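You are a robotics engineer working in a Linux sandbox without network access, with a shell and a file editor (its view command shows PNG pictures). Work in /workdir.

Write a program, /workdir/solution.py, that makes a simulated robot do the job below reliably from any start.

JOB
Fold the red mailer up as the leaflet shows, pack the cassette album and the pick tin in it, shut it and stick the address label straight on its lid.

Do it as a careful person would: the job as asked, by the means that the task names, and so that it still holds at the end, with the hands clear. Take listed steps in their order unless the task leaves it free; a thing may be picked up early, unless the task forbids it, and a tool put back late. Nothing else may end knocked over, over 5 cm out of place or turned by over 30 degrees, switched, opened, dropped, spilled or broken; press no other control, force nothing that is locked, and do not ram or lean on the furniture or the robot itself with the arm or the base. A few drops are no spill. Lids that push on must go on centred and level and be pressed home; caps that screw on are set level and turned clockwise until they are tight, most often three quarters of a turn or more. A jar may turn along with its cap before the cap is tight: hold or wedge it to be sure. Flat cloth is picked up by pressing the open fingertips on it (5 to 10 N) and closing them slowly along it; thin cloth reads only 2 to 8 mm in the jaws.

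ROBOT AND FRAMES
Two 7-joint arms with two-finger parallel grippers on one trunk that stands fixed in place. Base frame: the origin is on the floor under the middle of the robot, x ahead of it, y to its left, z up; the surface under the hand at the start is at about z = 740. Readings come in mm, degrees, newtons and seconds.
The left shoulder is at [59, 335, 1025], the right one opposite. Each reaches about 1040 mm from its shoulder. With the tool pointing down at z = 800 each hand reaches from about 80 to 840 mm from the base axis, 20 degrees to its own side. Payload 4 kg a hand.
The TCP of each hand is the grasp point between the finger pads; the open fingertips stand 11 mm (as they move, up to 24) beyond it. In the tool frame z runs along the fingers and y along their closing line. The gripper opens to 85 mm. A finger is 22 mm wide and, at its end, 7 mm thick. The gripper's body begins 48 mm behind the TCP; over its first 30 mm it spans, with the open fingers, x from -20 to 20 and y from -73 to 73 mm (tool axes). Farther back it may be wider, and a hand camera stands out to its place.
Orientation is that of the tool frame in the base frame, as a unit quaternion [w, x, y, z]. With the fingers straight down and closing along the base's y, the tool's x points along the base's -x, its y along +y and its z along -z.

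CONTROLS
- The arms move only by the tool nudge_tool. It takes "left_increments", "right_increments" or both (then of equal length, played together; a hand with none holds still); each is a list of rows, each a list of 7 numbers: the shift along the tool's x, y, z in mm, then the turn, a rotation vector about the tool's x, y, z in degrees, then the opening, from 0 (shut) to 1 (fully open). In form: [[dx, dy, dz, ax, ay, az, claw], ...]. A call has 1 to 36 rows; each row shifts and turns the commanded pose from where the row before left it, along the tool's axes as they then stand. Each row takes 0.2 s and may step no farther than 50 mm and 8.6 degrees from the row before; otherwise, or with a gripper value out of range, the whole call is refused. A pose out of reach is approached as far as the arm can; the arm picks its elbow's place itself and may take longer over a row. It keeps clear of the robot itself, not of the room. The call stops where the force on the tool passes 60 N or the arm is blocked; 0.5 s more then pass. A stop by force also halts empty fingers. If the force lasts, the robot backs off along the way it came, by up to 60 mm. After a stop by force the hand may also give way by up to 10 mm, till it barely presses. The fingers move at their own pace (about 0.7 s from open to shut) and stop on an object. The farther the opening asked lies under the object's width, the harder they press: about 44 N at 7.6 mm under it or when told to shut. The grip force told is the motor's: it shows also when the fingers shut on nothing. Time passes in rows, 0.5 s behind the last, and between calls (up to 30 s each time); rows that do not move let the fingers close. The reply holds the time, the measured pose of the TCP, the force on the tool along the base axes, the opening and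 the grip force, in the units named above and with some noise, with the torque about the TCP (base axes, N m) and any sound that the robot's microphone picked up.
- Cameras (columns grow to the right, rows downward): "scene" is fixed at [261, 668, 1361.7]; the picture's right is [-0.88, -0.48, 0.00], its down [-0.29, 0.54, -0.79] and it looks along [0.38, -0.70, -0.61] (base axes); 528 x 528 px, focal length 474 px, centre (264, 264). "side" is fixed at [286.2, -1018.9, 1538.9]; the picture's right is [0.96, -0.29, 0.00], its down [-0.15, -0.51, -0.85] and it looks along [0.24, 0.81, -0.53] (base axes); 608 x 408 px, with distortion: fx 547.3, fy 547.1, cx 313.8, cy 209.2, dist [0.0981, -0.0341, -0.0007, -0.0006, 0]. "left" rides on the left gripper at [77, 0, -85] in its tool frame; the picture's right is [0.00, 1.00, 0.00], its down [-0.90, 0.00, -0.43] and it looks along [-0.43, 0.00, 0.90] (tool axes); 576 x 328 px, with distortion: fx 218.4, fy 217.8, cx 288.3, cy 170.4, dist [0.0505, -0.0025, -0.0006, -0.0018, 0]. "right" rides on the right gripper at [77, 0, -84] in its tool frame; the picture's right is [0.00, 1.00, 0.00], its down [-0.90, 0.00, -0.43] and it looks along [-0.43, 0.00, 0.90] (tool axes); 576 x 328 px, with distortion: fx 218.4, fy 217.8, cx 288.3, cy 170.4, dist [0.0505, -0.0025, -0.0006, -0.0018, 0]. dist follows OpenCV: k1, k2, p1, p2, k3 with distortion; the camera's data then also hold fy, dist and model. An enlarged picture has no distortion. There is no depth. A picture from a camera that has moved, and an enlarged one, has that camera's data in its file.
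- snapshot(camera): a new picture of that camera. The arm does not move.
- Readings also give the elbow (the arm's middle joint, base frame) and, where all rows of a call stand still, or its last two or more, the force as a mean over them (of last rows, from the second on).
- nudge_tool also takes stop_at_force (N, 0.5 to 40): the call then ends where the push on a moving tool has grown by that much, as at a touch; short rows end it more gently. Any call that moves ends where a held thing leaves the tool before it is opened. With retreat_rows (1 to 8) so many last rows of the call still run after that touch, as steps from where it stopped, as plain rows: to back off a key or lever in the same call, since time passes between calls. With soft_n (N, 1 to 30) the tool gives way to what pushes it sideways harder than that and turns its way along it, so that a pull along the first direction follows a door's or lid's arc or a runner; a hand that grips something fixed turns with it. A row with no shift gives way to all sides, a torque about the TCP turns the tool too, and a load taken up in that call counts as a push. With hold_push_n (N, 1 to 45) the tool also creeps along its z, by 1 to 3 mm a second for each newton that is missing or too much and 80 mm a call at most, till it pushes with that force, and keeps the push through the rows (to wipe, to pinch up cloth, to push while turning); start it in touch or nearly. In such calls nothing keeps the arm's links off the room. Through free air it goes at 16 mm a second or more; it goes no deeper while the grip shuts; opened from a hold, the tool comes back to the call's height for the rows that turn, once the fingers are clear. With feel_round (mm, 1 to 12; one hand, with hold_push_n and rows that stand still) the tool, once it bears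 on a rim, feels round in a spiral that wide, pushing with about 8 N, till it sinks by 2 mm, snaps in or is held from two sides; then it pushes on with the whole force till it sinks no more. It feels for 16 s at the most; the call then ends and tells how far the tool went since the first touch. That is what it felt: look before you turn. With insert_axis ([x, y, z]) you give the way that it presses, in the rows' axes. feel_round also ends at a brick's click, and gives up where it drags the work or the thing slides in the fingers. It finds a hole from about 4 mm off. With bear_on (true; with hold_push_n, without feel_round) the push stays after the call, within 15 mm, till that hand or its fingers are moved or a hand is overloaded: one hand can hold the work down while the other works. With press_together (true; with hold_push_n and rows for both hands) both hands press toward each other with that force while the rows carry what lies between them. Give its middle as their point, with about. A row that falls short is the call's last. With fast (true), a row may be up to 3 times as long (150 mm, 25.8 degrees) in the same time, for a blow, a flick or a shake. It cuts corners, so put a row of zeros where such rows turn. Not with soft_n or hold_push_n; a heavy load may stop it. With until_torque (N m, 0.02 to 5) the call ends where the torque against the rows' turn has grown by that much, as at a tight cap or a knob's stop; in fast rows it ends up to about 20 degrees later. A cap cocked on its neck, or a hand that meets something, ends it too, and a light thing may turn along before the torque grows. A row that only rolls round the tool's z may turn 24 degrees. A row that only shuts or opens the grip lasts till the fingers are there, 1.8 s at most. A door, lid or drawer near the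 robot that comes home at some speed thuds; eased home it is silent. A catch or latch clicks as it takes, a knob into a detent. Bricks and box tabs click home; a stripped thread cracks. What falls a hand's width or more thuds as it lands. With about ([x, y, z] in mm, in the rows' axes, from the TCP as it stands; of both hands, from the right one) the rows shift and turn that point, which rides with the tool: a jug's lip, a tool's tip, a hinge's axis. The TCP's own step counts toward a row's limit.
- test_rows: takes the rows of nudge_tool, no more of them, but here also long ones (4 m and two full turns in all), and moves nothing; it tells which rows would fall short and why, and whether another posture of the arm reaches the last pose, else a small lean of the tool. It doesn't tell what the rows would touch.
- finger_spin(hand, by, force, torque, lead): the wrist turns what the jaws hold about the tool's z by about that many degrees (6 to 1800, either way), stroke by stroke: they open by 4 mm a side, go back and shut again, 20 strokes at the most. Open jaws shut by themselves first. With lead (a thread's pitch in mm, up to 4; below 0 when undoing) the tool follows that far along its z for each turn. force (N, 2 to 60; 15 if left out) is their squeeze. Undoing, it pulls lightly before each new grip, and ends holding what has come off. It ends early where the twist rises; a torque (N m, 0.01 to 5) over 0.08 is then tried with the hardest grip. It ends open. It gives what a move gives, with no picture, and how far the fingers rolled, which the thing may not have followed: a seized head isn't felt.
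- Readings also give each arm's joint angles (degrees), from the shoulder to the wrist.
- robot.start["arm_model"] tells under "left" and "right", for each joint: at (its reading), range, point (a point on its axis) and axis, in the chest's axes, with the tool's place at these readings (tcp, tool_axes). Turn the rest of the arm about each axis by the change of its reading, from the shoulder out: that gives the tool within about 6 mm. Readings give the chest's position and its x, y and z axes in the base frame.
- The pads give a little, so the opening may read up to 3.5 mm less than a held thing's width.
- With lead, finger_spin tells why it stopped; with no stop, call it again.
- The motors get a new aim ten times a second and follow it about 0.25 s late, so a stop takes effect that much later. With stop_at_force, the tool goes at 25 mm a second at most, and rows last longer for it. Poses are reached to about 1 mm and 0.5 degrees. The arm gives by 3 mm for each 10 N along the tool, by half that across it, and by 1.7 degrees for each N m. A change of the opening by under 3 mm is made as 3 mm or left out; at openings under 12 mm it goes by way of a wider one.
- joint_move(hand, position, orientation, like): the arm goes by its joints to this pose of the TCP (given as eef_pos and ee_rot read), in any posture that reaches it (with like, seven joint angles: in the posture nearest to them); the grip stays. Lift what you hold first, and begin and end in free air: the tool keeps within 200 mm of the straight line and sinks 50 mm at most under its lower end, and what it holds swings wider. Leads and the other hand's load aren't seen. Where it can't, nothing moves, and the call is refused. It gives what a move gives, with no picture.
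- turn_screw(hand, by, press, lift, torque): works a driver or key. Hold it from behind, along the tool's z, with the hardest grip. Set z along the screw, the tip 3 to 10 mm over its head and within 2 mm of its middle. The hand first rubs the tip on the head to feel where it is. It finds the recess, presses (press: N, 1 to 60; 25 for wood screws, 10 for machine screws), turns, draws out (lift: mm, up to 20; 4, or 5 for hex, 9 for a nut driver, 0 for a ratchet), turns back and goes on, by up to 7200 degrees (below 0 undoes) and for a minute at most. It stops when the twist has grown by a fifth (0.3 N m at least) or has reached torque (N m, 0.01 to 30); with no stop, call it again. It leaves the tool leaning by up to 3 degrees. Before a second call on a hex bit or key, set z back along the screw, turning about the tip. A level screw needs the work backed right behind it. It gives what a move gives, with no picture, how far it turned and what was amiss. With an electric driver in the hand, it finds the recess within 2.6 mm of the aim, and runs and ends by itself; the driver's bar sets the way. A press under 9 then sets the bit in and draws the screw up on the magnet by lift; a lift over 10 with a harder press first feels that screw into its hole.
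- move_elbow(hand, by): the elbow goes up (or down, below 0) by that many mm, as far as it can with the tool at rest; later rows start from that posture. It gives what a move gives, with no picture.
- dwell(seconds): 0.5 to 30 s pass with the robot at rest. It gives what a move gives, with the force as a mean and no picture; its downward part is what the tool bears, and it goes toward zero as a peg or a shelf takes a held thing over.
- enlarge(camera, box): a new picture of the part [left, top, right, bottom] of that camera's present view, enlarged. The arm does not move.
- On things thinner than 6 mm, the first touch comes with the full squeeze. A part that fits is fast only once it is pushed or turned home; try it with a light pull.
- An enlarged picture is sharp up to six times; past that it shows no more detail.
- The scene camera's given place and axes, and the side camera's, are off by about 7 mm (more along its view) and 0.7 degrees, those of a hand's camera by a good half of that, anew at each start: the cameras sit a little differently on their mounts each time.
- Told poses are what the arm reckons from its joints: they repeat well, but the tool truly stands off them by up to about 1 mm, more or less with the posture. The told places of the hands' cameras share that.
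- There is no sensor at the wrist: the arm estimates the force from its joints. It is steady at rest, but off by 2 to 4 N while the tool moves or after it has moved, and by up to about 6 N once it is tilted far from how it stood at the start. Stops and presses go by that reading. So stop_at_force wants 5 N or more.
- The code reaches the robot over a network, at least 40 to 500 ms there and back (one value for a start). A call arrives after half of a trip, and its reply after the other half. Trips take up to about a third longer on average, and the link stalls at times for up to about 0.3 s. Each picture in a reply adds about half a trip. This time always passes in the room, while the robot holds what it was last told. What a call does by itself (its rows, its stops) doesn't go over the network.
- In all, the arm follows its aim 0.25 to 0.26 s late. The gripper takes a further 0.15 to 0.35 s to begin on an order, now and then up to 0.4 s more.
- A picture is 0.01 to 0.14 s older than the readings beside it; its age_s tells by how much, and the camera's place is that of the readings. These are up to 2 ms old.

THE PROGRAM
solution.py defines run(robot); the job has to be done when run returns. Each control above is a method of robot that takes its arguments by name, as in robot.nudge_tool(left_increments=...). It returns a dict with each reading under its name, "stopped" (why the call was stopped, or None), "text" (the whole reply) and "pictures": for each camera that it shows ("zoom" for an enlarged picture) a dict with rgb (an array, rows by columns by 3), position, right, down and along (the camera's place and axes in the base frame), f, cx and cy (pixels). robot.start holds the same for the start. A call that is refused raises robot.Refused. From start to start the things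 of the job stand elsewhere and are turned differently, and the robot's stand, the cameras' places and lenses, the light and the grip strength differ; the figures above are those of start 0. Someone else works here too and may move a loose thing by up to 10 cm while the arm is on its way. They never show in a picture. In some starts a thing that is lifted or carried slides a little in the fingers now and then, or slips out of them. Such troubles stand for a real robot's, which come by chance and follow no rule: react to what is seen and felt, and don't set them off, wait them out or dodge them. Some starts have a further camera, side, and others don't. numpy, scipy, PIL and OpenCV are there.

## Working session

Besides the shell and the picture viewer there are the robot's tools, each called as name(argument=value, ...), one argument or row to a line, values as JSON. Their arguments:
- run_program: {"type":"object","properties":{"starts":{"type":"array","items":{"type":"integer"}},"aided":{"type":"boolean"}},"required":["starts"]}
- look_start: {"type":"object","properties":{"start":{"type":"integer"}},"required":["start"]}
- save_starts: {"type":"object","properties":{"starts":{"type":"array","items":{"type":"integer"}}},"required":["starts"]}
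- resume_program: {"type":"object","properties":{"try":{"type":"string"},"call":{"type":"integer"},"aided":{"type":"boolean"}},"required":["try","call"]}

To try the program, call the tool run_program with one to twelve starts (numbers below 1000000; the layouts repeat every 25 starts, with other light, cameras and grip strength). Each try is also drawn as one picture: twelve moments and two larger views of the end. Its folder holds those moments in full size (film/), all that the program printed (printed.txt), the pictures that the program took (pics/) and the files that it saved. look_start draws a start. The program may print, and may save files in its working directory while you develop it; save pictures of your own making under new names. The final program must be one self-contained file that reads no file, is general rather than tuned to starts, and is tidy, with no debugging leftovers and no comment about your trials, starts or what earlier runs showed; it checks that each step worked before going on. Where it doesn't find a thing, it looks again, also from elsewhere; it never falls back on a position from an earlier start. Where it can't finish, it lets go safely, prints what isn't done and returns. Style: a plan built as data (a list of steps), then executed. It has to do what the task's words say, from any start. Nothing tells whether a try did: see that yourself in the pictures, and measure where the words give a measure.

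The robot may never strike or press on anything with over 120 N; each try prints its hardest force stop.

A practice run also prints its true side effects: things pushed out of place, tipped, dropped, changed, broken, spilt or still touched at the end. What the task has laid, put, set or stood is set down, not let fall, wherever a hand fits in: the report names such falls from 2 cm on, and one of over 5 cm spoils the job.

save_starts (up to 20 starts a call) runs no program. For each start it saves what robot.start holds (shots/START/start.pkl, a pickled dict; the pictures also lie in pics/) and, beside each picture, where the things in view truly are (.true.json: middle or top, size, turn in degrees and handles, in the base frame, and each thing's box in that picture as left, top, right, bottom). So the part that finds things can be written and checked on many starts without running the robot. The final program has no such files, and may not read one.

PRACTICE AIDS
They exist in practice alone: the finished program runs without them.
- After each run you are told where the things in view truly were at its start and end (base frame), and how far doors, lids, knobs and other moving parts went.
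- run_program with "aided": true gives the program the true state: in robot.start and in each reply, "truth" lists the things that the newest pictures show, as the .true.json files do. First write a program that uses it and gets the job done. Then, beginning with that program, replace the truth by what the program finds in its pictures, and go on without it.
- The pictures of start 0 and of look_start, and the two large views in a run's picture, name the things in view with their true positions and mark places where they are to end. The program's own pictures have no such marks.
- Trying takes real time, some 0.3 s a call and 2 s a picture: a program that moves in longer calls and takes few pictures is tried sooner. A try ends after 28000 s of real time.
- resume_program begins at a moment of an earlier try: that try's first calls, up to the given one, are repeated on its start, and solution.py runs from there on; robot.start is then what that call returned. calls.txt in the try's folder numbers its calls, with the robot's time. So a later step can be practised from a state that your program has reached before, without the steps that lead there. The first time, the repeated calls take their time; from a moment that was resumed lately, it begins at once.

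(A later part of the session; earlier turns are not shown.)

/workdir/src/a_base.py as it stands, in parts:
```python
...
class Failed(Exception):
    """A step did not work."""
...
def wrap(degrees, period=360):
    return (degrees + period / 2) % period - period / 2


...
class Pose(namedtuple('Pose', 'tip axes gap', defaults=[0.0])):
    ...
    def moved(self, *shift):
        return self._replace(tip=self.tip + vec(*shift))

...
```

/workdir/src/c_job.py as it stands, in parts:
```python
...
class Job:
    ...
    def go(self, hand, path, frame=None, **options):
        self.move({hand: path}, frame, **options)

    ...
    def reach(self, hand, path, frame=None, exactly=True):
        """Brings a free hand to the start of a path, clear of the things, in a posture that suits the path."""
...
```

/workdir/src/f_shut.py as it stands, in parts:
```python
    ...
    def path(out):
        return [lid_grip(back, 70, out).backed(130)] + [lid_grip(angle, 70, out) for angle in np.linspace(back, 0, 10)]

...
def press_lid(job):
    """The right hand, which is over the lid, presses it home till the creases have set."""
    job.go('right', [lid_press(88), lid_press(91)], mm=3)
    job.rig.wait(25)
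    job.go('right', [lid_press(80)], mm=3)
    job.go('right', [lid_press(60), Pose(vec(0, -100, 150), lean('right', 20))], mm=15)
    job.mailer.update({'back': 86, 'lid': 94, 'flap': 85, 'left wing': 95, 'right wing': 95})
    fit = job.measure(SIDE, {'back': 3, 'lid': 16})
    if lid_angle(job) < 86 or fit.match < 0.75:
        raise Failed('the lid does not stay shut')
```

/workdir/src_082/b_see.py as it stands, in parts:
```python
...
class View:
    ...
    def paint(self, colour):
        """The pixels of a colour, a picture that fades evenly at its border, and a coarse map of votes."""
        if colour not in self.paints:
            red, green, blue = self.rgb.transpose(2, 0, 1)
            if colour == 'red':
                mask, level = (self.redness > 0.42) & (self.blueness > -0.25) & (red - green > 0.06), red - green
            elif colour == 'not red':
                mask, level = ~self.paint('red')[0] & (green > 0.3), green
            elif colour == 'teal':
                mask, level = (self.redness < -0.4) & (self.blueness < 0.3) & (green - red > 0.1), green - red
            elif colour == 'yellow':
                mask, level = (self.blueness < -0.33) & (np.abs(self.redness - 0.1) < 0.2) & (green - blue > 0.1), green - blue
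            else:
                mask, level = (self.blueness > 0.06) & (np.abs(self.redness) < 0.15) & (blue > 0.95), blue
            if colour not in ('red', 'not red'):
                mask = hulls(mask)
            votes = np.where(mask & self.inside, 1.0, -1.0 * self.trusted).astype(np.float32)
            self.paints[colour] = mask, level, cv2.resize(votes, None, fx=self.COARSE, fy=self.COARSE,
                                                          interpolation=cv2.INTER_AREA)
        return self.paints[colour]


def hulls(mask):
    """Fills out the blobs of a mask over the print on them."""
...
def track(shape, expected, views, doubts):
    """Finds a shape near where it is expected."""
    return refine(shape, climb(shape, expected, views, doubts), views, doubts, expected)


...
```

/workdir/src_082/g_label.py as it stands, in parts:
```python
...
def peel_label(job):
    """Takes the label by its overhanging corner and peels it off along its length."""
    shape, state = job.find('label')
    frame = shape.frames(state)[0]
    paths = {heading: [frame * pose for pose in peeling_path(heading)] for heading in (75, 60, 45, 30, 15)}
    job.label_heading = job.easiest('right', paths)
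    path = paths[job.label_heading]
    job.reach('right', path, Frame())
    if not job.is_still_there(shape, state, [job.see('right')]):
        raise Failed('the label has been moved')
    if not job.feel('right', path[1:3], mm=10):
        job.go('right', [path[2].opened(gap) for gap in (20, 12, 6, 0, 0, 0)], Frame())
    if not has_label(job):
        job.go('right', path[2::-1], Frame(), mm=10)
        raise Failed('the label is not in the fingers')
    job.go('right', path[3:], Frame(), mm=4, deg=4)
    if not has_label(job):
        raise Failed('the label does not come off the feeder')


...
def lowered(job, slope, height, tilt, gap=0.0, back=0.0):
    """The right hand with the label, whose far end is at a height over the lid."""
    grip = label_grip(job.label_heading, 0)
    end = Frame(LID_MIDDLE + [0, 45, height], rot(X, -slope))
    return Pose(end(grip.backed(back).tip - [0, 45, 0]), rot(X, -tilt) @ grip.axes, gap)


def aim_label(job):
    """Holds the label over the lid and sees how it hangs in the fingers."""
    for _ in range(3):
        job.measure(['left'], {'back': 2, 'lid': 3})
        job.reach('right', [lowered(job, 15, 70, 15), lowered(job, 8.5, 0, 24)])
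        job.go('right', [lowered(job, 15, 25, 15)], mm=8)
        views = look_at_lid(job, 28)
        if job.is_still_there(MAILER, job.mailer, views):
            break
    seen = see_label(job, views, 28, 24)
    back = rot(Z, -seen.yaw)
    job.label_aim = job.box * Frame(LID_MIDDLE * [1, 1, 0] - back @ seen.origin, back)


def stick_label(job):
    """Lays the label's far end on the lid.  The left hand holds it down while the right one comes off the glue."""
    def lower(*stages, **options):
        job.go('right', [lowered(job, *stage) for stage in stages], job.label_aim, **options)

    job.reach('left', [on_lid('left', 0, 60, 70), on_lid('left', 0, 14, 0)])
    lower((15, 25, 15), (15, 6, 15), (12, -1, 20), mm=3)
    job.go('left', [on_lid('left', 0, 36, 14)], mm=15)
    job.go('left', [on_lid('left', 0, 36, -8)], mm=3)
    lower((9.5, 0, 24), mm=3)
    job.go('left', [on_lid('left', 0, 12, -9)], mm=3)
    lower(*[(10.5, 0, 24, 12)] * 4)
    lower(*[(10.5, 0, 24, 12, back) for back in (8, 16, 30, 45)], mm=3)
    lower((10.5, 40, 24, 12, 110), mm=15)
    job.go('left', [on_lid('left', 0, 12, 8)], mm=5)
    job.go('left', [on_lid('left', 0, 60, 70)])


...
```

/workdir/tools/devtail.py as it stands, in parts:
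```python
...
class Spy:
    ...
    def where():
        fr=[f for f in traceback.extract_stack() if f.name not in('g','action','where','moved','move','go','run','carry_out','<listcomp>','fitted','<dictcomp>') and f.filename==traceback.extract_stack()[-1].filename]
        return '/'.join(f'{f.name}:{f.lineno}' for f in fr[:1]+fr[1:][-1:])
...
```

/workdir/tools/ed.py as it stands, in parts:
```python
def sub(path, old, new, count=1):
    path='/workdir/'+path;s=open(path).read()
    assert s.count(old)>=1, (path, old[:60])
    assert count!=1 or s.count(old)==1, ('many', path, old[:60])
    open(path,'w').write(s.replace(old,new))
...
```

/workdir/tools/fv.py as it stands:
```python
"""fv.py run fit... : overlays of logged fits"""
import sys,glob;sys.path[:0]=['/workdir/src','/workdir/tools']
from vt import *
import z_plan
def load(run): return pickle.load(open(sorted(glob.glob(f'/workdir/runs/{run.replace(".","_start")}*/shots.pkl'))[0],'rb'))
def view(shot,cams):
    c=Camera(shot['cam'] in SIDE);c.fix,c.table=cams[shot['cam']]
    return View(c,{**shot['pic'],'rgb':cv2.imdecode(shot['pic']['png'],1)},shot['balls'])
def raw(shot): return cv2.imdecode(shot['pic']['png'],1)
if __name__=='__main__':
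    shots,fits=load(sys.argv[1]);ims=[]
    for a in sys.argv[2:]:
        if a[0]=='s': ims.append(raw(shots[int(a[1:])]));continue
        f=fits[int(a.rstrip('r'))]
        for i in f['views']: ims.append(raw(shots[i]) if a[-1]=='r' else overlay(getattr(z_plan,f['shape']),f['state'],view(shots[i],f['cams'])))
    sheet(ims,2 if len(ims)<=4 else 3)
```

```bash
cd /workdir; cat src/e_pack.py; cat tools/build.py
```

```text
from d_fold import *


# ---------------------------------------------------------------------------------------------
# Packing.  A thing's frame has y along its length.  To reach far, the hand may tilt (the wrist
# comes toward the robot) and roll (the wrist goes along the thing).
# ---------------------------------------------------------------------------------------------

Item = namedtuple('Item', 'lying packed width v floor')
ITEMS = {'cassette': Item(CASSETTE_LYING, CASSETTE_PACKED, 69, 0, 3), 'tin': Item(TIN, TIN, 53, -10, 20)}


def across(roll):
    return lean('left', roll, 0, 90)


def tilted_cassette(angle, roll, gap, lift=0.0):
    """Fingers on the faces of the standing cassette, which leans on its near edge by an angle."""
    return Frame(vec(-8.5, 0, lift), rot(Y, -angle)) * Pose(vec(8.5, 0, 47), across(roll), gap)


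def laying_path(roll):
    """Leans the cassette far over, then lowers its top on the lower finger and draws that out."""
    def lower_finger(x, z, angle):
        return Frame((x, 0, z + abs(roll) / 10), rot(Y, -angle)) * Pose(11 * X, across(roll), 22)

    return ([tilted_cassette(62, roll, gap, lift) for gap, lift in ((8, 8), (8, 0), (22, 0))]
            + [lower_finger(*spot) for spot in ((-63.5, 24, 62), (-70.5, 10, 45), (-88.5, 10, 45), (-108, 100, 45))])


def over_item(width, tilt=0.0, roll=0.0):
    """Fingers at the sides of a flat thing, with their tips just clear of what it lies on."""
    return Frame(vec(-width / 2, 0, 0), rot(Y, -tilt)) * Pose(vec(width / 2, 0, 4 + abs(roll) / 8), across(roll), width)


def packing_spot(job):
    """A place well on the table where the opened box is out of the hands' way."""
    grips = [place(state) * (tilted_cassette(15, 0, 75) if shape is CASSETTE_STANDING else over_item(85))
             for name, (shape, state) in job.things.items() if name in ITEMS]
    hands = np.vstack([sweep([pose.moved(0, 0, 100), pose]).reshape(-1, 4) for pose in grips])
    things = Room(job.obstacles())

    def merit(state):
        points = mailer_points(state)
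        return min(35, things.tree.query(points)[0].min(), Room([points]).clearance(hands)) - abs(state['y'] + 10) / 12

    return max(({**job.mailer, 'x': job.edge_at(y) + 76, 'y': y, 'yaw': 0} for y in range(-140, 101, 10)), key=merit)


def move_inward(job):
    """The right hand, which has the wall, slides the box away from the table's edge."""
    spot, held = packing_spot(job), job.rig.told['right']
    wall = Pose(job.box.local(held.tip), job.box.axes.T @ held.axes)
    job.go('right', [wall.moved(0, 0, 7)], mm=3)
    job.mailer.update({key: spot[key] for key in PLACE})
    job.go('right', [wall.moved(0, 0, 7), wall], mm=8, deg=2)
    held_in = job.box
    job.measure(['left'], {'back': 3, 'lid': 4})
    if job.edge_u() > -58:
        raise Failed("the box still hangs over the table's edge")
    job.go('right', [wall.opened(gap).moved(0, 0, 4) for gap in (0, 10, 20, 30, 30)] + [wall.opened(30).moved(0, 0, 84)], held_in)
    job.park('right')


def laying_spot(job, roll):
    """Free table near the cassette where it can be laid down and taken again from above."""
    state = job.things['cassette'][1]
    room = Room(job.obstacles(['cassette']) + [mailer_points(job.mailer)])
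    lying = Frame(-43 * X)
    points = block(lying, 69, 109, 69)
    balls = np.vstack([sweep(laying_path(roll)).reshape(-1, 4), hand_balls(lying * over_item(69).jaws(85)),
                       np.column_stack([points, np.zeros(len(points))])])

    def merit(spot):
        frame = on_table(*spot)
        return (min(30, room.clearance(np.column_stack([frame(balls[:, :3]), balls[:, 3]])))
                - np.hypot(spot[0] - state['x'], spot[1] - state['y']) / 25 - abs(spot[2]) / 10)

    near = int(job.edge_at(250)) + 130
    return on_table(*max(((x, y, yaw) for x in range(760, near, -25) for y in range(80, 440, 25) for yaw in (-20, 0, 20)), key=merit))


def holds(job, width):
    return abs(job.rig.gap('left') - width + 1) < 4


def back_out(job, gap):
    """Opens the left hand where it is and lifts it straight up."""
    job.grip('left', gap)
    job.go('left', [job.rig.told['left'].at_height(TABLE + 75)], Frame(), mm=12)
    job.go('left', [job.rig.told['left'].moved(-10, 0, 60)], Frame())


def lay_down(job, state):
    here = place(state)
    leans = ((0, 0), (12, 0), (12, 15), (12, -15), (24, 0), (24, 15), (24, -15), (24, 30), (24, -30))
    tilt, roll = job.easiest('left', {way: [here * tilted_cassette(*way, 75, lift) for lift in (70, 0)] for way in leans})
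    there, path, grip = laying_spot(job, roll), laying_path(roll), tilted_cassette(tilt, roll, 50 + tilt)
    job.reach('left', [here * grip.moved(0, 0, 70), here * grip] + [there * pose for pose in path], Frame())
    if job.feel('left', [here * grip], mm=10):
        return back_out(job, grip.gap)
    job.go('left', [grip.opened(gap) for gap in (*range(40 + tilt, 15, -8), 8, 8, 8)], here)
    between = np.linspace(here.origin, there.origin, 12)
    lift = 8 if np.linalg.norm(between - place(job.things['tin'][1]).origin, axis=1).min() > 125 else 30
    way = [frame * tilted_cassette(tilt, roll, 8, lift) for frame in (here, there)] + [there * path[0]]
    if not (holds(job, 17) and job.carry('left', way, mm=25, deg=5) and holds(job, 17)):
        set_down(job, 'left')
        return back_out(job, 70)
    job.feel('left', [there * path[1]], mm=3)
    job.grip('left', 22)
    job.go('left', path[3:6], there, mm=3, deg=3)
    job.go('left', path[6:], there)
    job.things['cassette'] = CASSETTE_LYING, dict(zip(PLACE, (*there(-43 * X)[:2], there.yaw)))


def lay_cassette(job):
    """The cassette stands on its edge, and is too tall for the box that way."""
    for _ in range(6):
        shape, state = job.find('cassette')
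        if shape is CASSETTE_LYING:
            return state
        lay_down(job, state)
    raise Failed('the cassette does not lie down')


def is_packed(job, item):
    """Looks into the box from above."""
    views = [job.look('left', job.box((0, v, 20)), 270, job.box.axes @ across(12 + v / 2)) for v in (-10, 20)]
    expected = {**job.mailer, **dict(zip('xy', job.box(item.v * Y))), 'z': item.floor}
    fit = track(item.packed, expected, views, {'x': 8, 'y': 15, 'yaw': 8, 'z': 5})
    return fit.match > 0.5 and fit.count > 30 and fit.state['z'] < item.floor + 8


def watch_box(job):
    """The right hand looks on from afar.  Returns whether the box had to be found anew."""
    def view():
        return job.look('right', job.box((20, 0, 30)), 470, lean('right', 42, 10))

    if job.is_still_there(MAILER, job.mailer, [view()]):
        return False
    job.measure(['right'], {'back': 2, 'lid': 5})
    view()
    return True


def carry_in(job, item, level):
    """Carries a thing low to the box, and over its wall.  Returns whether it is still in the hand."""
    for _ in range(2):
        beside = job.box * level.moved(-15, 165, 28)
        if not job.carry('left', [job.rig.told['left'].at_height(beside.tip[2]), beside], mm=25):
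            return False
        if not watch_box(job):
            break
    way = [job.box * level.moved(*shift) for shift in ((-15, 165, 64), (0, 0, 64), (0, 0, 44))]
    return holds(job, item.width) and job.carry('left', way, mm=25) and holds(job, item.width)


def put_in(job, item, state):
    """Takes a flat thing across its width and sets it down inside the box."""
    here = place(state)
    leans = ((0, 0), (0, 12), (0, -12), (6, 0), (6, 20), (6, -20), (12, 0), (12, 20), (12, -20))
    tilt, roll = job.easiest('left', {way: [here * over_item(item.width, *way).moved(0, 0, z) for z in (80, 0)] for way in leans})
    grip, level = over_item(item.width, tilt, roll), over_item(item.width, 0, roll).jaws(item.width - 8).moved(0, item.v, 0)
    job.reach('left', [here * grip.jaws(85).moved(0, 0, 55), here * grip, job.box * level.moved(0, 0, 64)], Frame())
    if not job.is_still_there(item.lying, state, [job.see('left')]) or job.feel('left', [here * grip.jaws(85)], mm=10):
        return back_out(job, 85)
    job.go('left', [grip.jaws(item.width + more) for more in (6, 0, -4, -8, -8, -8)], here)
    if holds(job, item.width) and carry_in(job, item, level):
        job.feel('left', [job.box * level.moved(0, 0, item.floor)], mm=5)
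    else:
        set_down(job, 'left')
    back_out(job, item.width + 5)


def pack(job, name):
    for _ in range(6):
        job.measure(['left'], {'back': 2, 'lid': 5})
        watch_box(job)
        put_in(job, ITEMS[name], lay_cassette(job) if name == 'cassette' else job.find(name)[1])
        if is_packed(job, ITEMS[name]):
            del job.things[name]
            return
    raise Failed(f'the {name} is not in the box')
"""build.py [dev [from-step [to-step]]]: joins src/ into solution.py"""
import sys,glob,re
parts=[open(f).read() for f in sorted(glob.glob('/workdir/src/[a-z]_*.py'))]
text=parts[0].rstrip()+'\n'+''.join('\n\n'+re.sub(r'^from \w+ import \*\n+','',p).rstrip()+'\n' for p in parts[1:])
if sys.argv[1:2]==['dev']:
    text+=f"\n\nARGS={sys.argv[2:]!r}\n"+open('/workdir/tools/devtail.py').read()
open('/workdir/solution.py','w').write(text)
```

```bash
cd /workdir; cat tools/devtail.py | head -120
```

```text
# ---- development only ----
import pickle,os,sys,time,json,traceback,glob
np.set_printoptions(precision=1,suppress=True,linewidth=200)
class Spy:
    def __init__(s,robot): s.robot=robot;s.start=robot.start;s.Refused=robot.Refused;s.n=0;s.T={};s.fresh=[];s.t=0;s.take(robot.start)
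    def take(s,r):
        s.fresh=[t['name'] for t in r.get('truth') or []];s.T.update({t['name']:t for t in r.get('truth') or []});s.t=r.get('time_s',s.t)
    def __getattr__(s,k):
        def call(**kw):
            r=getattr(s.robot,k)(**kw);s.n+=1;s.take(r);return r
        return call
NAMES={'front':'front wall','back':'back wall','lid':'lid','flap':'tuck flap'}
for _h in SIDE: NAMES.update({f'{_h} {a}':f'{_h} {b}' for a,b in(('front ear','front ear'),('back ear','back ear'),('wing','lid wing'),('outer','outer wall'),('ridge','wall top'),('inner','inner wall'))})
def short(k): return {'front':'FW','back':'BW','lid':'L','flap':'TF'}.get(k,k) if ' ' not in k else ''.join(w[0] for w in k.split()).upper()
def true_mailer(spy):
    m=spy.T.get('red mailer')
    if not m: return {}
    return dict(x=m['centre'][0],y=m['centre'][1],yaw=m['yaw']+90,**{k:spy.T['red mailer '+v]['now'] for k,v in NAMES.items() if 'red mailer '+v in spy.T})
def truth_line(spy):
    t=true_mailer(spy)
    if not t: return ''
    m=spy.T['red mailer']
    return f"T({t['x']:.0f},{t['y']:.0f},{t['yaw']:.0f}"+(f" z{m['centre'][2]-741:.0f} t{m['tilt']}" if m['tilt']>1 else '')+') '+' '.join(f'{short(k)}={v:.0f}' for k,v in t.items() if k in NAMES and abs(v)>2.5 and 'red mailer '+NAMES[k] in spy.fresh)
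TRUE={'cassette':'cassette album','tin':'pick tin','label':'address label'}
def thing_line(spy,name):
    t=spy.T.get(TRUE[name]);return f"{name}{'' if TRUE[name] in spy.fresh else '(old)'}{[round(v) for v in t['centre']]} y{wrap(t['yaw']+90,180):.0f} t{t['tilt']}" if t else ''
def run(robot):
    spy=Spy(robot);log=open('log.txt','w');shots=[];opts=dict(a.split('=') for a in ARGS)
    def say(*a): print(f'{spy.n} {spy.t:.0f}s',*a,file=log,flush=True)
    first=0
    if 'arm_model' in robot.start and not robot.start.get('time_s'): job=Job(spy)
    else:
        d=min((pickle.load(open(f,'rb')) for r in opts['from'].split(',') for f in glob.glob(f'/workdir/runs/{r.replace(".","_start")+("" if "." in r else "*")}/state*.pkl')),key=lambda d:abs(d['t']-robot.start.get('time_s',d['t']))+sum(np.abs(np.array(d['reply'][h+'_joint angles'])-robot.start[h+'_joint angles']).sum() for h in SIDE))
        spy.start=d['start'];job=Job(spy);first=d['index'];spy.n=d['n'];spy.T={**d['T'],**spy.T};job.rig.reply=robot.start;spy.t=d['t']
        job.rig.told={h:Pose(*p) for h,p in d['told'].items()}
        for k,(fix,table) in d['cams'].items(): job.cameras[k].fix,job.cameras[k].table=fix,table
        job.__dict__.update({k:(Frame(*v[1:]) if isinstance(v,tuple) and v[0]=='Frame' else v) for k,v in d['rest'].items()});job.mailer={**dict.fromkeys(PANELS,0.),**job.mailer};job.things={k:(THINGS[k].shapes[i],st) for k,(i,st) in d['things'].items()}
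        first=[s.name for s in PLAN].index(d['name']) if d['name'] in [s.name for s in PLAN] else first
    def save(index):
        if not spy.n: return
        spy.dwell(seconds=0.5)
        pickle.dump(dict(index=index,name=PLAN[index].name if index<len(PLAN) else '',n=spy.n,t=spy.t,T=spy.T,start={k:(v if k!='pictures' else dict.fromkeys(v)) for k,v in spy.start.items()},reply=job.rig.reply,told={h:tuple(p) for h,p in job.rig.told.items()},
            cams={k:(c.fix,c.table) for k,c in job.cameras.items()},things={k:(THINGS[k].shapes.index(s),st) for k,(s,st) in job.things.items()},
            rest={k:(v if not isinstance(v,Frame) else ('Frame',v.origin,v.axes)) for k,v in job.__dict__.items() if k not in('rig','cameras','things') and (isinstance(v,Frame) or not callable(v))}),open(f'state{index:02d}.pkl','wb'))
    def wrapped(obj,name,after):
        f=getattr(obj,name)
        def g(*a,**k):
            r=f(*a,**k);after(r,a,k);return r
        setattr(obj,name,g)
    def where():
        fr=[f for f in traceback.extract_stack() if f.name not in('g','action','where','moved','move','go','run','carry_out','<listcomp>','fitted','<dictcomp>') and f.filename==traceback.extract_stack()[-1].filename]
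        return '/'.join(f'{f.name}:{f.lineno}' for f in fr[:1]+fr[1:][-1:])
    def moved(r,a,k):
        w=where();rig=job.rig;quiet=('reach' in w and not r and all(np.abs(rig.force(h)).max()<6 for h in a[0]))
        if quiet: return
        box=job.box if job.mailer else Frame()
        hs=' '.join(f"{h[0]}{box.local(rig.measured(h).tip).round().astype(int).tolist()} F{rig.force(h).round().astype(int).tolist()} e{np.linalg.norm(rig.measured(h).tcp-rig.told[h].tcp):.0f} g{rig.gap(h):.1f}".replace(', ',',') for h in a[0])
        heard=[l for l in rig.reply['text'].split('\n') if not l.startswith(('left','right','chest','time'))]
        say(w,hs,truth_line(spy),*[thing_line(spy,n) for n in TRUE if n in ' '.join(f.name+' '+(f.line or '') for f in traceback.extract_stack()[:-2])+current[0] and 'survey' not in w],r or '',heard or '')
    current=['']
    wrapped(job.rig,'move',moved)
    wrapped(job.rig,'settle',lambda r,a,k:r or say('UNSETTLED',a[0],where()))
    wrapped(job.rig,'swing',lambda r,a,k:say('swing',a[0],job.rig.joints(a[0])[0].round().astype(int).tolist(),job.rig.reply['stopped'] or ''))
    see=job.see
    def see2(camera):
        pic=spy.snapshot(camera=camera)['pictures'][camera];balls=np.vstack([job.rig.balls(h) for h in SIDE])
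        v=View(job.cameras[camera],pic,balls);v.number=len(shots)
        shots.append(dict(cam=camera,n=spy.n,pic={**{k:x for k,x in pic.items() if k!='rgb'},'png':cv2.imencode('.png',np.ascontiguousarray(pic['rgb'][...,:3]))[1]},balls=balls,T=dict(spy.T),fresh=spy.fresh));return v
    job.see=see2;fits=[]
    g=globals();track0=g['track']
    def fitted(shape,expected,views,doubts,*a,**k):
        t0=time.time();f=track0(shape,expected,views,doubts,*a,**k);name=[n for n,v in g.items() if v is shape][0]
        fits.append(dict(shape=name,expected=dict(expected),views=[v.number for v in views],doubts=doubts,state=dict(f.state),cams={k:(c.fix,c.table) for k,c in job.cameras.items()},where=where(),true=true_mailer(spy)))
        t=true_mailer(spy) if shape is MAILER else {}
        say(f'  FIT{len(fits)-1}',where().split('/')[0],name,' '.join(f"{k if k in('x','y','yaw','z') else short(k)}={f.state[k]:.1f}"+(f'({f.state[k]-t[k]:+.1f})' if k in t else '') for k in doubts),f'm={f.match:.2f} n={f.count}',*[thing_line(spy,n) for n in TRUE if n.upper() in name],f'{time.time()-t0:.1f}s');return f
    g['track']=fitted
    t0=time.time();result='all done'
    try:
        for index in range(first,min(len(PLAN),int(opts.get('to',99))+1)):
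            step=PLAN[index];save(index);say(f'== {index} {step.name}');current[0]=step.name
            def action(*a,step=step):
                try: return step.action(*a)
                except Failed as e: say('FAILED',e,[f'{f.name}:{f.lineno}' for f in traceback.extract_tb(e.__traceback__)][1:]);raise
            carry_out(job,step._replace(action=action))
        save(index+1)
    except (Failed,robot.Refused) as e:
        result=f'failed at {index} {step.name}: {e}'
        if 'let_go' in g and 'letgo' in opts: let_go(job)
    except Exception: result='CRASH '+traceback.format_exc()[-600:]
    say('END',result,truth_line(spy),*[thing_line(spy,n) for n in TRUE]);print(result,f'{spy.t:.0f}s',f'real {time.time()-t0:.0f}s')
    pickle.dump((shots,fits),open('shots.pkl','wb'))
```

```bash
cd /workdir; cat > /tmp/t3.py <<'E'
import sys,glob;sys.path[:0]=['/workdir/src','/workdir/tools']
from fv import *
import b_see
from multiprocessing import Pool
def variant(v,share,size):
    red,green,blue=v.rgb.transpose(2,0,1)
    mask=(v.blueness>0.06)&(np.abs(v.redness)<0.15)&(blue>0.95)
    if share: mask&=blue>share*cv2.dilate(blue,np.ones((size,size)))
    mask=b_see.hulls(mask)
    votes=np.where(mask&v.inside,1.0,-1.0*v.trusted).astype(np.float32)
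    v.paints['white']=mask,blue,cv2.resize(votes,None,fx=.5,fy=.5,interpolation=cv2.INTER_AREA)
def one(r):
    shots,fits=pickle.load(open(r+'/shots.pkl','rb'));out=[]
    for i,f in enumerate(fits):
        if not f['shape'].startswith('LABEL'): continue
        t=shots[f['views'][-1]]['T']['address label'];line=f"{r[5:]:12s}{i:3d} {f['where'].split(':')[0][:6]} {len(f['views'])}"
        for share,size in ((0,0),(0.85,15),(0.8,21)):
            vs=[view(shots[k],f['cams']) for k in f['views']]
            for v in vs: variant(v,share,size)
            g=track(getattr(z_plan,f['shape']),f['expected'],vs,f['doubts'])
            line+=f" | m={g.match:.2f} d={g.state['x']-t['centre'][0]:+.1f},{g.state['y']-t['centre'][1]:+.1f},{wrap(g.state['yaw']-t['yaw']-90,180):+.1f}"
        out.append(line)
    return out
if __name__=='__main__':
    res=sum(Pool(4).map(one,sorted(glob.glob('runs/08[24]_start*'))),[])
    import re
    for l in res:
        ms=[float(x) for x in re.findall(r'm=([\d.]+)',l)]
        if min(ms)<0.85 or max(ms)-min(ms)>0.04: print(l)
    print(len(res))
E
python3 /tmp/t3.py
```

```text
082_start0   44 aim_la 2 | m=0.90 d=+0.1,+0.4,-0.2 | m=0.83 d=+0.5,-0.3,+0.0 | m=0.83 d=+0.5,-0.1,-0.1
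082_start11  49 aim_la 2 | m=0.87 d=-0.1,-0.2,-0.6 | m=0.84 d=+0.1,-0.6,-0.3 | m=0.84 d=+0.1,-0.5,-0.5
082_start12  41 peel_l 1 | m=0.86 d=+1.0,-1.3,+0.5 | m=1.00 d=+1.1,-1.1,+0.5 | m=1.00 d=+1.1,-1.2,+0.5
082_start12  44 aim_la 2 | m=0.83 d=+0.2,+0.0,-0.0 | m=0.83 d=+0.4,-0.4,+0.1 | m=0.84 d=+0.3,-0.3,+0.1
082_start13  50 aim_la 2 | m=0.84 d=-1.3,-0.3,-0.4 | m=0.85 d=-1.2,-0.6,-0.3 | m=0.85 d=-1.2,-0.5,-0.2
082_start14  44 aim_la 2 | m=0.87 d=+0.8,+1.0,-0.6 | m=0.84 d=+1.0,+0.4,-0.2 | m=0.83 d=+1.0,+0.5,-0.2
082_start16  46 peel_l 1 | m=0.88 d=+0.6,+0.1,+0.2 | m=0.99 d=+0.6,+0.3,+0.1 | m=1.00 d=+0.6,+0.3,+0.1
082_start16  49 aim_la 2 | m=0.85 d=-1.0,+1.4,+0.1 | m=0.84 d=-0.7,+0.8,+0.2 | m=0.86 d=-0.7,+1.0,+0.2
082_start16  53 smooth 2 | m=0.93 d=-1.7,+2.0,+0.1 | m=0.98 d=-1.4,+1.5,+0.4 | m=0.98 d=-1.5,+1.6,+0.3
082_start20  41 peel_l 1 | m=0.86 d=-1.4,-2.0,+0.4 | m=0.97 d=-1.2,-1.6,+0.4 | m=0.99 d=-1.2,-1.6,+0.5
082_start20  44 aim_la 2 | m=0.85 d=+0.3,-0.7,-0.3 | m=0.84 d=+0.4,-1.0,-0.1 | m=0.85 d=+0.4,-1.0,-0.1
082_start23  40 peel_l 2 | m=1.00 d=-0.8,-0.4,-0.6 | m=0.96 d=-0.1,+0.0,-0.5 | m=0.98 d=-0.2,-0.0,-0.4
082_start23  44 aim_la 2 | m=0.87 d=+0.5,-0.2,-0.3 | m=0.84 d=+0.7,-0.7,-0.2 | m=0.85 d=+0.6,-0.5,-0.3
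082_start23  48 smooth 2 | m=0.98 d=+0.5,+0.4,+0.1 | m=0.95 d=+0.6,+0.3,+0.3 | m=0.99 d=+0.6,+0.3,+0.2
082_start3   41 peel_l 1 | m=0.86 d=+1.0,+0.2,+0.4 | m=1.00 d=+1.0,+0.2,+0.3 | m=0.99 d=+1.0,+0.2,+0.3
082_start5   41 peel_l 1 | m=0.85 d=+0.5,+0.1,+0.1 | m=1.00 d=+0.5,+0.2,+0.1 | m=1.00 d=+0.5,+0.1,+0.1
082_start6   49 aim_la 2 | m=0.85 d=+1.9,+0.1,-0.6 | m=0.83 d=+2.0,-0.3,-0.5 | m=0.85 d=+2.0,-0.1,-0.5
084_start27  41 peel_l 1 | m=0.86 d=+1.5,+0.3,+0.5 | m=1.00 d=+1.5,+0.6,+0.4 | m=1.00 d=+1.5,+0.5,+0.4
084_start29  49 aim_la 2 | m=0.83 d=+1.9,-0.8,-0.0 | m=0.82 d=+2.1,-1.0,+0.1 | m=0.82 d=+2.0,-0.9,+0.1
084_start32  41 peel_l 1 | m=0.88 d=+1.0,+1.1,+0.4 | m=1.00 d=+1.2,+1.5,+0.5 | m=1.00 d=+1.2,+1.5,+0.5
084_start32  44 aim_la 2 | m=0.84 d=-1.0,-1.4,-0.7 | m=0.85 d=-1.0,-1.5,-0.6 | m=0.85 d=-1.0,-1.4,-0.6
084_start33  41 peel_l 1 | m=0.86 d=+0.4,-2.1,+0.0 | m=0.97 d=+0.4,-2.0,-0.1 | m=0.99 d=+0.4,-2.0,-0.0
084_start33  44 aim_la 2 | m=0.86 d=+0.0,+0.4,+0.2 | m=0.83 d=+0.2,+0.1,+0.3 | m=0.83 d=+0.1,+0.1,+0.2
084_start34  46 peel_l 1 | m=0.89 d=+0.6,-0.2,-0.2 | m=1.00 d=+0.8,+0.4,-0.2 | m=1.00 d=+0.7,+0.3,-0.2
084_start40  44 aim_la 2 | m=0.84 d=-1.6,-0.4,-0.4 | m=0.83 d=-1.5,-0.6,-0.2 | m=0.84 d=-1.5,-0.6,-0.3
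084_start43  41 peel_l 1 | m=0.86 d=+2.1,+1.0,-0.2 | m=0.97 d=+1.9,+1.6,-0.1 | m=0.99 d=+1.9,+1.5,-0.2
084_start43  44 aim_la 2 | m=0.85 d=-0.3,-0.3,-0.5 | m=0.84 d=-0.2,-0.6,-0.4 | m=0.83 d=-0.2,-0.5,-0.4
084_start44  41 peel_l 1 | m=0.27 d=-0.4,-0.0,+0.3 | m=1.00 d=+0.1,+0.2,+0.3 | m=1.00 d=+0.1,+0.2,+0.3
084_start44  43 peel_l 1 | m=0.26 d=-0.1,+0.1,+0.3 | m=0.99 d=+0.3,+0.3,+0.3 | m=1.00 d=+0.2,+0.3,+0.3
084_start44  48 aim_la 2 | m=0.83 d=+1.5,-1.6,-0.3 | m=0.83 d=+1.6,-1.9,-0.1 | m=0.82 d=+1.6,-1.8,-0.3
084_start46  44 aim_la 2 | m=0.86 d=+0.3,-0.0,-0.6 | m=0.84 d=+0.3,-0.2,-0.4 | m=0.85 d=+0.3,-0.1,-0.6
084_start47  47 peel_l 1 | m=0.86 d=+2.5,-0.2,-0.2 | m=0.99 d=+2.6,+0.3,-0.2 | m=1.00 d=+2.6,+0.2,-0.2
084_start47  50 aim_la 2 | m=0.85 d=+0.1,-0.6,-0.7 | m=0.84 d=+0.2,-0.7,-0.5 | m=0.85 d=+0.1,-0.7,-0.6
122
```

```bash
cd /workdir; cp -r src src_084; python3 - <<'E'
import sys;sys.path.insert(0,'tools')
from ed import *
sub('src/b_see.py',"""                mask, level = (self.blueness > 0.06) & (np.abs(self.redness) < 0.15) & (blue > 0.95), blue
""","""                bright = blue > np.maximum(0.95, 0.8 * cv2.dilate(blue, np.ones((21, 21))))
                mask, level = (self.blueness > 0.06) & (np.abs(self.redness) < 0.15) & bright, blue
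""")
sub('src/f_shut.py',"""        raise Failed('the lid does not stay shut')
""","""        raise Failed('the lid does not stay shut')
    job.mailer['lid'] = 180 - job.mailer['back']
""")
sub('src/g_label.py',"for heading in (75, 60, 45, 30, 15)}","for heading in (75, 67, 60, 52, 45, 37, 30, 22, 15)}")
sub('src/g_label.py','''def aim_label(job):
''','''def beside_lid(job, gap=0.0):
    """The right hand on its way to the lid or from it, far enough ahead for the wrist to pass the shoulder."""
    return lowered(job, 15, 70, 15, gap).moved(100 * np.cos(np.radians(job.label_heading)), -70, 0)


def aim_label(job):
''')
sub('src/g_label.py',"""        job.reach('right', [lowered(job, 15, 70, 15), lowered(job, 8.5, 0, 24)])
        job.go('right', [lowered(job, 15, 25, 15)], mm=8)
""","""        job.reach('right', [beside_lid(job), lowered(job, 15, 45, 15), lowered(job, 8.5, 0, 24, 0, 45)])
        job.go('right', [lowered(job, 15, 45, 15), lowered(job, 15, 25, 15)], mm=10)
""")
sub('src/g_label.py',"""    lower((10.5, 40, 24, 12, 110), mm=15)
""","""    job.go('right', [lowered(job, 10.5, 30, 24, 12, 45).moved(0, -20, 0), beside_lid(job, 12).moved(0, -50, 0)], mm=15)
""")
E
python3 tools/build.py dev from=084.42,084.44,084.40,084.46,084.35; grep -n "== 23" runs/084_start{42,44,40,46,35}/log.txt
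```

```text
runs/084_start42/log.txt:227:403 1006s == 23 peel the label off
runs/084_start44/log.txt:212:374 900s == 23 peel the label off
runs/084_start40/log.txt:215:379 940s == 23 peel the label off
runs/084_start46/log.txt:211:373 979s == 23 peel the label off
runs/084_start35/log.txt:216:383 954s == 23 peel the label off
```

resume_program(
  try="084_start42",
  call=403,
  aided=true,
)

```text
start 42: the program ran to its end; ended at 1103 s after 39 calls; force stops 0; side effects: order label is still touched; order box lid is still touched; picture: runs/085_start42/film.png
truly, at the start (base frame, mm): red mailer middle [595.0, -31.0, 741.0], turned -84.0 degrees; cassette album middle [859.0, 249.0, 774.0], turned -110.0 degrees; red mailer inside top [599.0, -31.0, 743.0], turned -84.0 degrees; pick tin middle [722.0, 333.0, 750.0], turned -92.0 degrees; address label middle [739.0, -320.0, 816.0], turned -54.0 degrees; red mailer right front ear middle [529.0, -147.0, 741.0], turned to -0.0 degrees (shut 90.0, open 0.0); red mailer right inner wall middle [613.0, -202.0, 741.0], turned to 0.0 degrees (shut 90.0, open 0.0); red mailer right wall top middle [610.0, -173.0, 741.0], turned to 0.0 degrees (shut 90.0, open 0.0); red mailer right outer wall middle [607.0, -145.0, 741.0], turned to -0.0 degrees (shut 90.0, open 0.0); red mailer left front ear middle [506.0, 68.0, 741.0], turned to -0.0 degrees (shut 90.0, open 0.0); red mailer front wall middle [516.0, -40.0, 741.0], turned to 0.0 degrees (shut 90.0, open 0.0); red mailer left inner wall middle [577.0, 139.0, 741.0], turned to 0.0 degrees (shut 90.0, open 0.0); red mailer left wall top middle [580.0, 111.0, 741.0], turned to 0.0 degrees (shut 90.0, open 0.0); red mailer right back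 ear middle [684.0, -131.0, 741.0], turned to 0.0 degrees (shut 90.0, open 0.0); red mailer left outer wall middle [583.0, 82.0, 741.0], turned to -0.0 degrees (shut 90.0, open 0.0); label feeder middle [782.0, -289.0, 777.0], turned -54.0 degrees
truly, at the end (base frame, mm): red mailer middle [555.0, -15.0, 741.0], turned -89.0 degrees; cassette album middle [543.0, -18.0, 751.0], turned -89.0 degrees; red mailer inside top [559.0, -15.0, 743.0], turned -89.0 degrees; pick tin middle [548.0, -27.0, 770.0], turned -89.0 degrees; address label middle [561.0, -17.0, 793.0], turned -90.0 degrees; red mailer lid middle [562.0, -15.0, 790.0], turned to 98.4 degrees (shut 90.0, open 0.0); red mailer right front ear middle [525.0, -101.0, 767.0], turned to 89.4 degrees (shut 90.0, open 0.0); red mailer left lid wing middle [561.0, 58.0, 772.0], turned to 103.3 degrees (shut 90.0, open 0.0); red mailer left wall top middle [554.0, 70.0, 793.0], turned to 89.2 degrees (shut 90.0, open 0.0); red mailer right wall top middle [557.0, -101.0, 793.0], turned to 88.5 degrees (shut 90.0, open 0.0); red mailer back wall middle [612.0, -14.0, 767.0], turned to 84.1 degrees (shut 90.0, open 0.0); red mailer left inner wall middle [554.0, 66.0, 768.0], turned to 90.0 degrees (shut 90.0, open 0.0); red mailer tuck flap middle [507.0, -16.0, 766.0], turned to 80.0 degrees (shut 90.0, open 0.0); red mailer left outer wall middle [554.0, 73.0, 767.0], turned to 89.4 degrees (shut 90.0, open 0.0); red mailer front wall middle [500.0, -16.0, 767.0], turned to 87.4 degrees (shut 90.0, open 0.0); red mailer left back ear middle [587.0, 70.0, 768.0], turned to 89.4 degrees (shut 90.0, open 0.0)
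truly, parts that move: red mailer right front ear turns from 90 (shut) to 0 (open) degrees: -0 at the start, -27.9 to 154.5 on the way, 89.4 at the end; red mailer right inner wall turns from 90 (shut) to 0 (open) degrees: 0 at the start, 0 to 109.4 on the way, 90.7 at the end; red mailer right wall top turns from 90 (shut) to 0 (open) degrees: 0 at the start, 0 to 94.2 on the way, 88.5 at the end; red mailer right outer wall turns from 90 (shut) to 0 (open) degrees: -0 at the start, -0 to 90.5 on the way, 89.4 at the end; red mailer left front ear turns from 90 (shut) to 0 (open) degrees: -0 at the start, -27.9 to 161.4 on the way, 89.4 at the end; red mailer front wall turns from 90 (shut) to 0 (open) degrees: 0 at the start, 0 to 146.6 on the way, 87.4 at the end; red mailer left inner wall turns from 90 (shut) to 0 (open) degrees: 0 at the start, 0 to 108.6 on the way, 90 at the end; red mailer left wall top turns from 90 (shut) to 0 (open) degrees: 0 at the start, 0 to 92.2 on the way, 89.2 at the end
failed at 25 stick the label on the lid: the right hand does not follow 1103s real 157s
```

```bash
cd /workdir; cut -c1-330 runs/085_start42/log.txt | sed -E 's/ (FW|BW|L|TF|LFE|LBE|LW|LO|LR|LI|RFE|RBE|RW|RO|RR|RI)=-?[0-9]+\b//g'; tail -30 runs/085_start42/calls.txt | cut -c1-250
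```

```text
404 1007s == 23 peel the label off
406 1019s swing right [71, 16, 95, 108, 142, -58, 67] 
410 1025s   FIT0 peel_label:1730 LABEL_ON_FEEDER x=738.3 y=-319.5 yaw=36.0 z=0.7 m=0.98 n=148 label[739, -320, 816] y36 t0 0.0s
412 1040s swing right [-62, 45, -46, 115, -60, 62, 51] 
414 1043s   FIT1 peel_label:1736 LABEL_ON_FEEDER x=738.1 y=-319.2 yaw=36.3 m=0.97 n=73 label[739, -320, 816] y36 t0 0.0s
415 1051s peel_label:1738/feel:850 r[185,-344,75] F[2,-2,-2] e0 g29.5 T(555,-13,1) label[739, -320, 816] y36 t0  
416 1054s peel_label:1739 r[185,-345,77] F[0,-2,1] e1 g0.4 T(555,-13,1) label[739, -320, 818] y36 t0  
418 1063s peel_label:1743 r[159,-308,190] F[1,-1,-2] e1 g0.4 T(555,-13,1) label[715, -290, 909] y38 t35  
419 1064s == 24 line the label up over the lid
423 1068s   FIT2 aim_label:1782 MAILER x=555.6(+0.6) y=-14.8(-1.8) yaw=0.8(-0.2).1(-0.1).5(+17.5) m=0.88 n=422 0.1s
425 1074s swing right [-26, 26, 2, 136, -111, 75, 85] 
427 1079s aim_label:1784 r[-13,-29,98] F[2,-1,1] e1 g0.4 T(555,-13,1) label[560, -15, 824] y2 t24  
431 1083s   FIT3 aim_label:1786 MAILER x=555.4(+0.4) y=-14.7(-1.7) yaw=0.6(-0.4) m=0.83 n=379 0.1s
431 1083s   FIT4 aim_label:1788 LABEL x=559.8 y=-15.9 yaw=1.4 z=84.0 slope=20.9 m=0.86 n=123 label[560, -15, 824] y2 t24 0.0s
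432 1084s == 25 stick the label on the lid
434 1089s stick_label:1799/lower:1796 r[-13,-27,77] F[-1,3,13] e8 g0.4 T(555,-13,1) label[560, -11, 808] y0 t17  
435 1090s stick_label:1800 l[4,36,71] F[0,0,-1] e1 g0.0 T(555,-13,1) label[560, -11, 809] y0 t17  
436 1093s stick_label:1801 l[4,34,54] F[-1,1,7] e5 g0.0 T(555,-13,1) label[560, -11, 806] y0 t32  
437 1094s stick_label:1802/lower:1796 r[-14,-27,73] F[-2,4,10] e7 g0.4 T(555,-13,1) label[560, -12, 805] y-1 t30  
438 1096s stick_label:1803 l[7,16,53] F[0,7,7] e7 g0.0 T(555,-15,1) label[561, -13, 805] y-1 t30  
439 1097s stick_label:1804/lower:1796 r[-13,-26,77] F[-1,5,16] e9 g9.7 T(555,-15,1) label[561, -13, 805] y-1 t36  
440 1101s stick_label:1805/lower:1796 r[-47,-55,72] F[2,-1,0] e2 g12.0 T(555,-15,1) label[561, -17, 793] y0 t5  
441 1102s stick_label:1806 r[-47,-55,72] F[1,-2,0] e165 g12.0 T(555,-15,1) label[561, -17, 793] y0 t5  
442 1103s UNSETTLED right stick_label:1806/<lambda>:1958
442 1103s FAILED the right hand does not follow ['stick_label:1806', 'go:846', 'move:843']
442 1103s END failed at 25 stick the label on the lid: the right hand does not follow T(555,-15,1) cassette[543, -18, 751] y1 t90 tin[548, -27, 770] y1 t0 label[561, -17, 793] y0 t5
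413 1043.3 s nudge_tool
414 1043.4 s snapshot
415 1051.3 s nudge_tool
416 1054.4 s nudge_tool
417 1062.2 s nudge_tool
418 1063.2 s nudge_tool
419 1064.2 s dwell
420 1065.2 s nudge_tool
421 1065.3 s snapshot
422 1068.0 s nudge_tool
423 1068.0 s snapshot
424 1070.4 s nudge_tool
425 1073.9 s joint_move
426 1076.0 s nudge_tool
427 1079.2 s nudge_tool
428 1080.4 s nudge_tool
429 1080.5 s snapshot
430 1083.0 s nudge_tool
431 1083.0 s snapshot
432 1084.3 s dwell
433 1086.0 s nudge_tool
434 1089.0 s nudge_tool
435 1090.5 s nudge_tool
436 1092.7 s nudge_tool
437 1093.5 s nudge_tool
438 1095.8 s nudge_tool
439 1097.2 s nudge_tool
440 1101.4 s nudge_tool
441 1102.2 s nudge_tool
442 1103.4 s dwell
```

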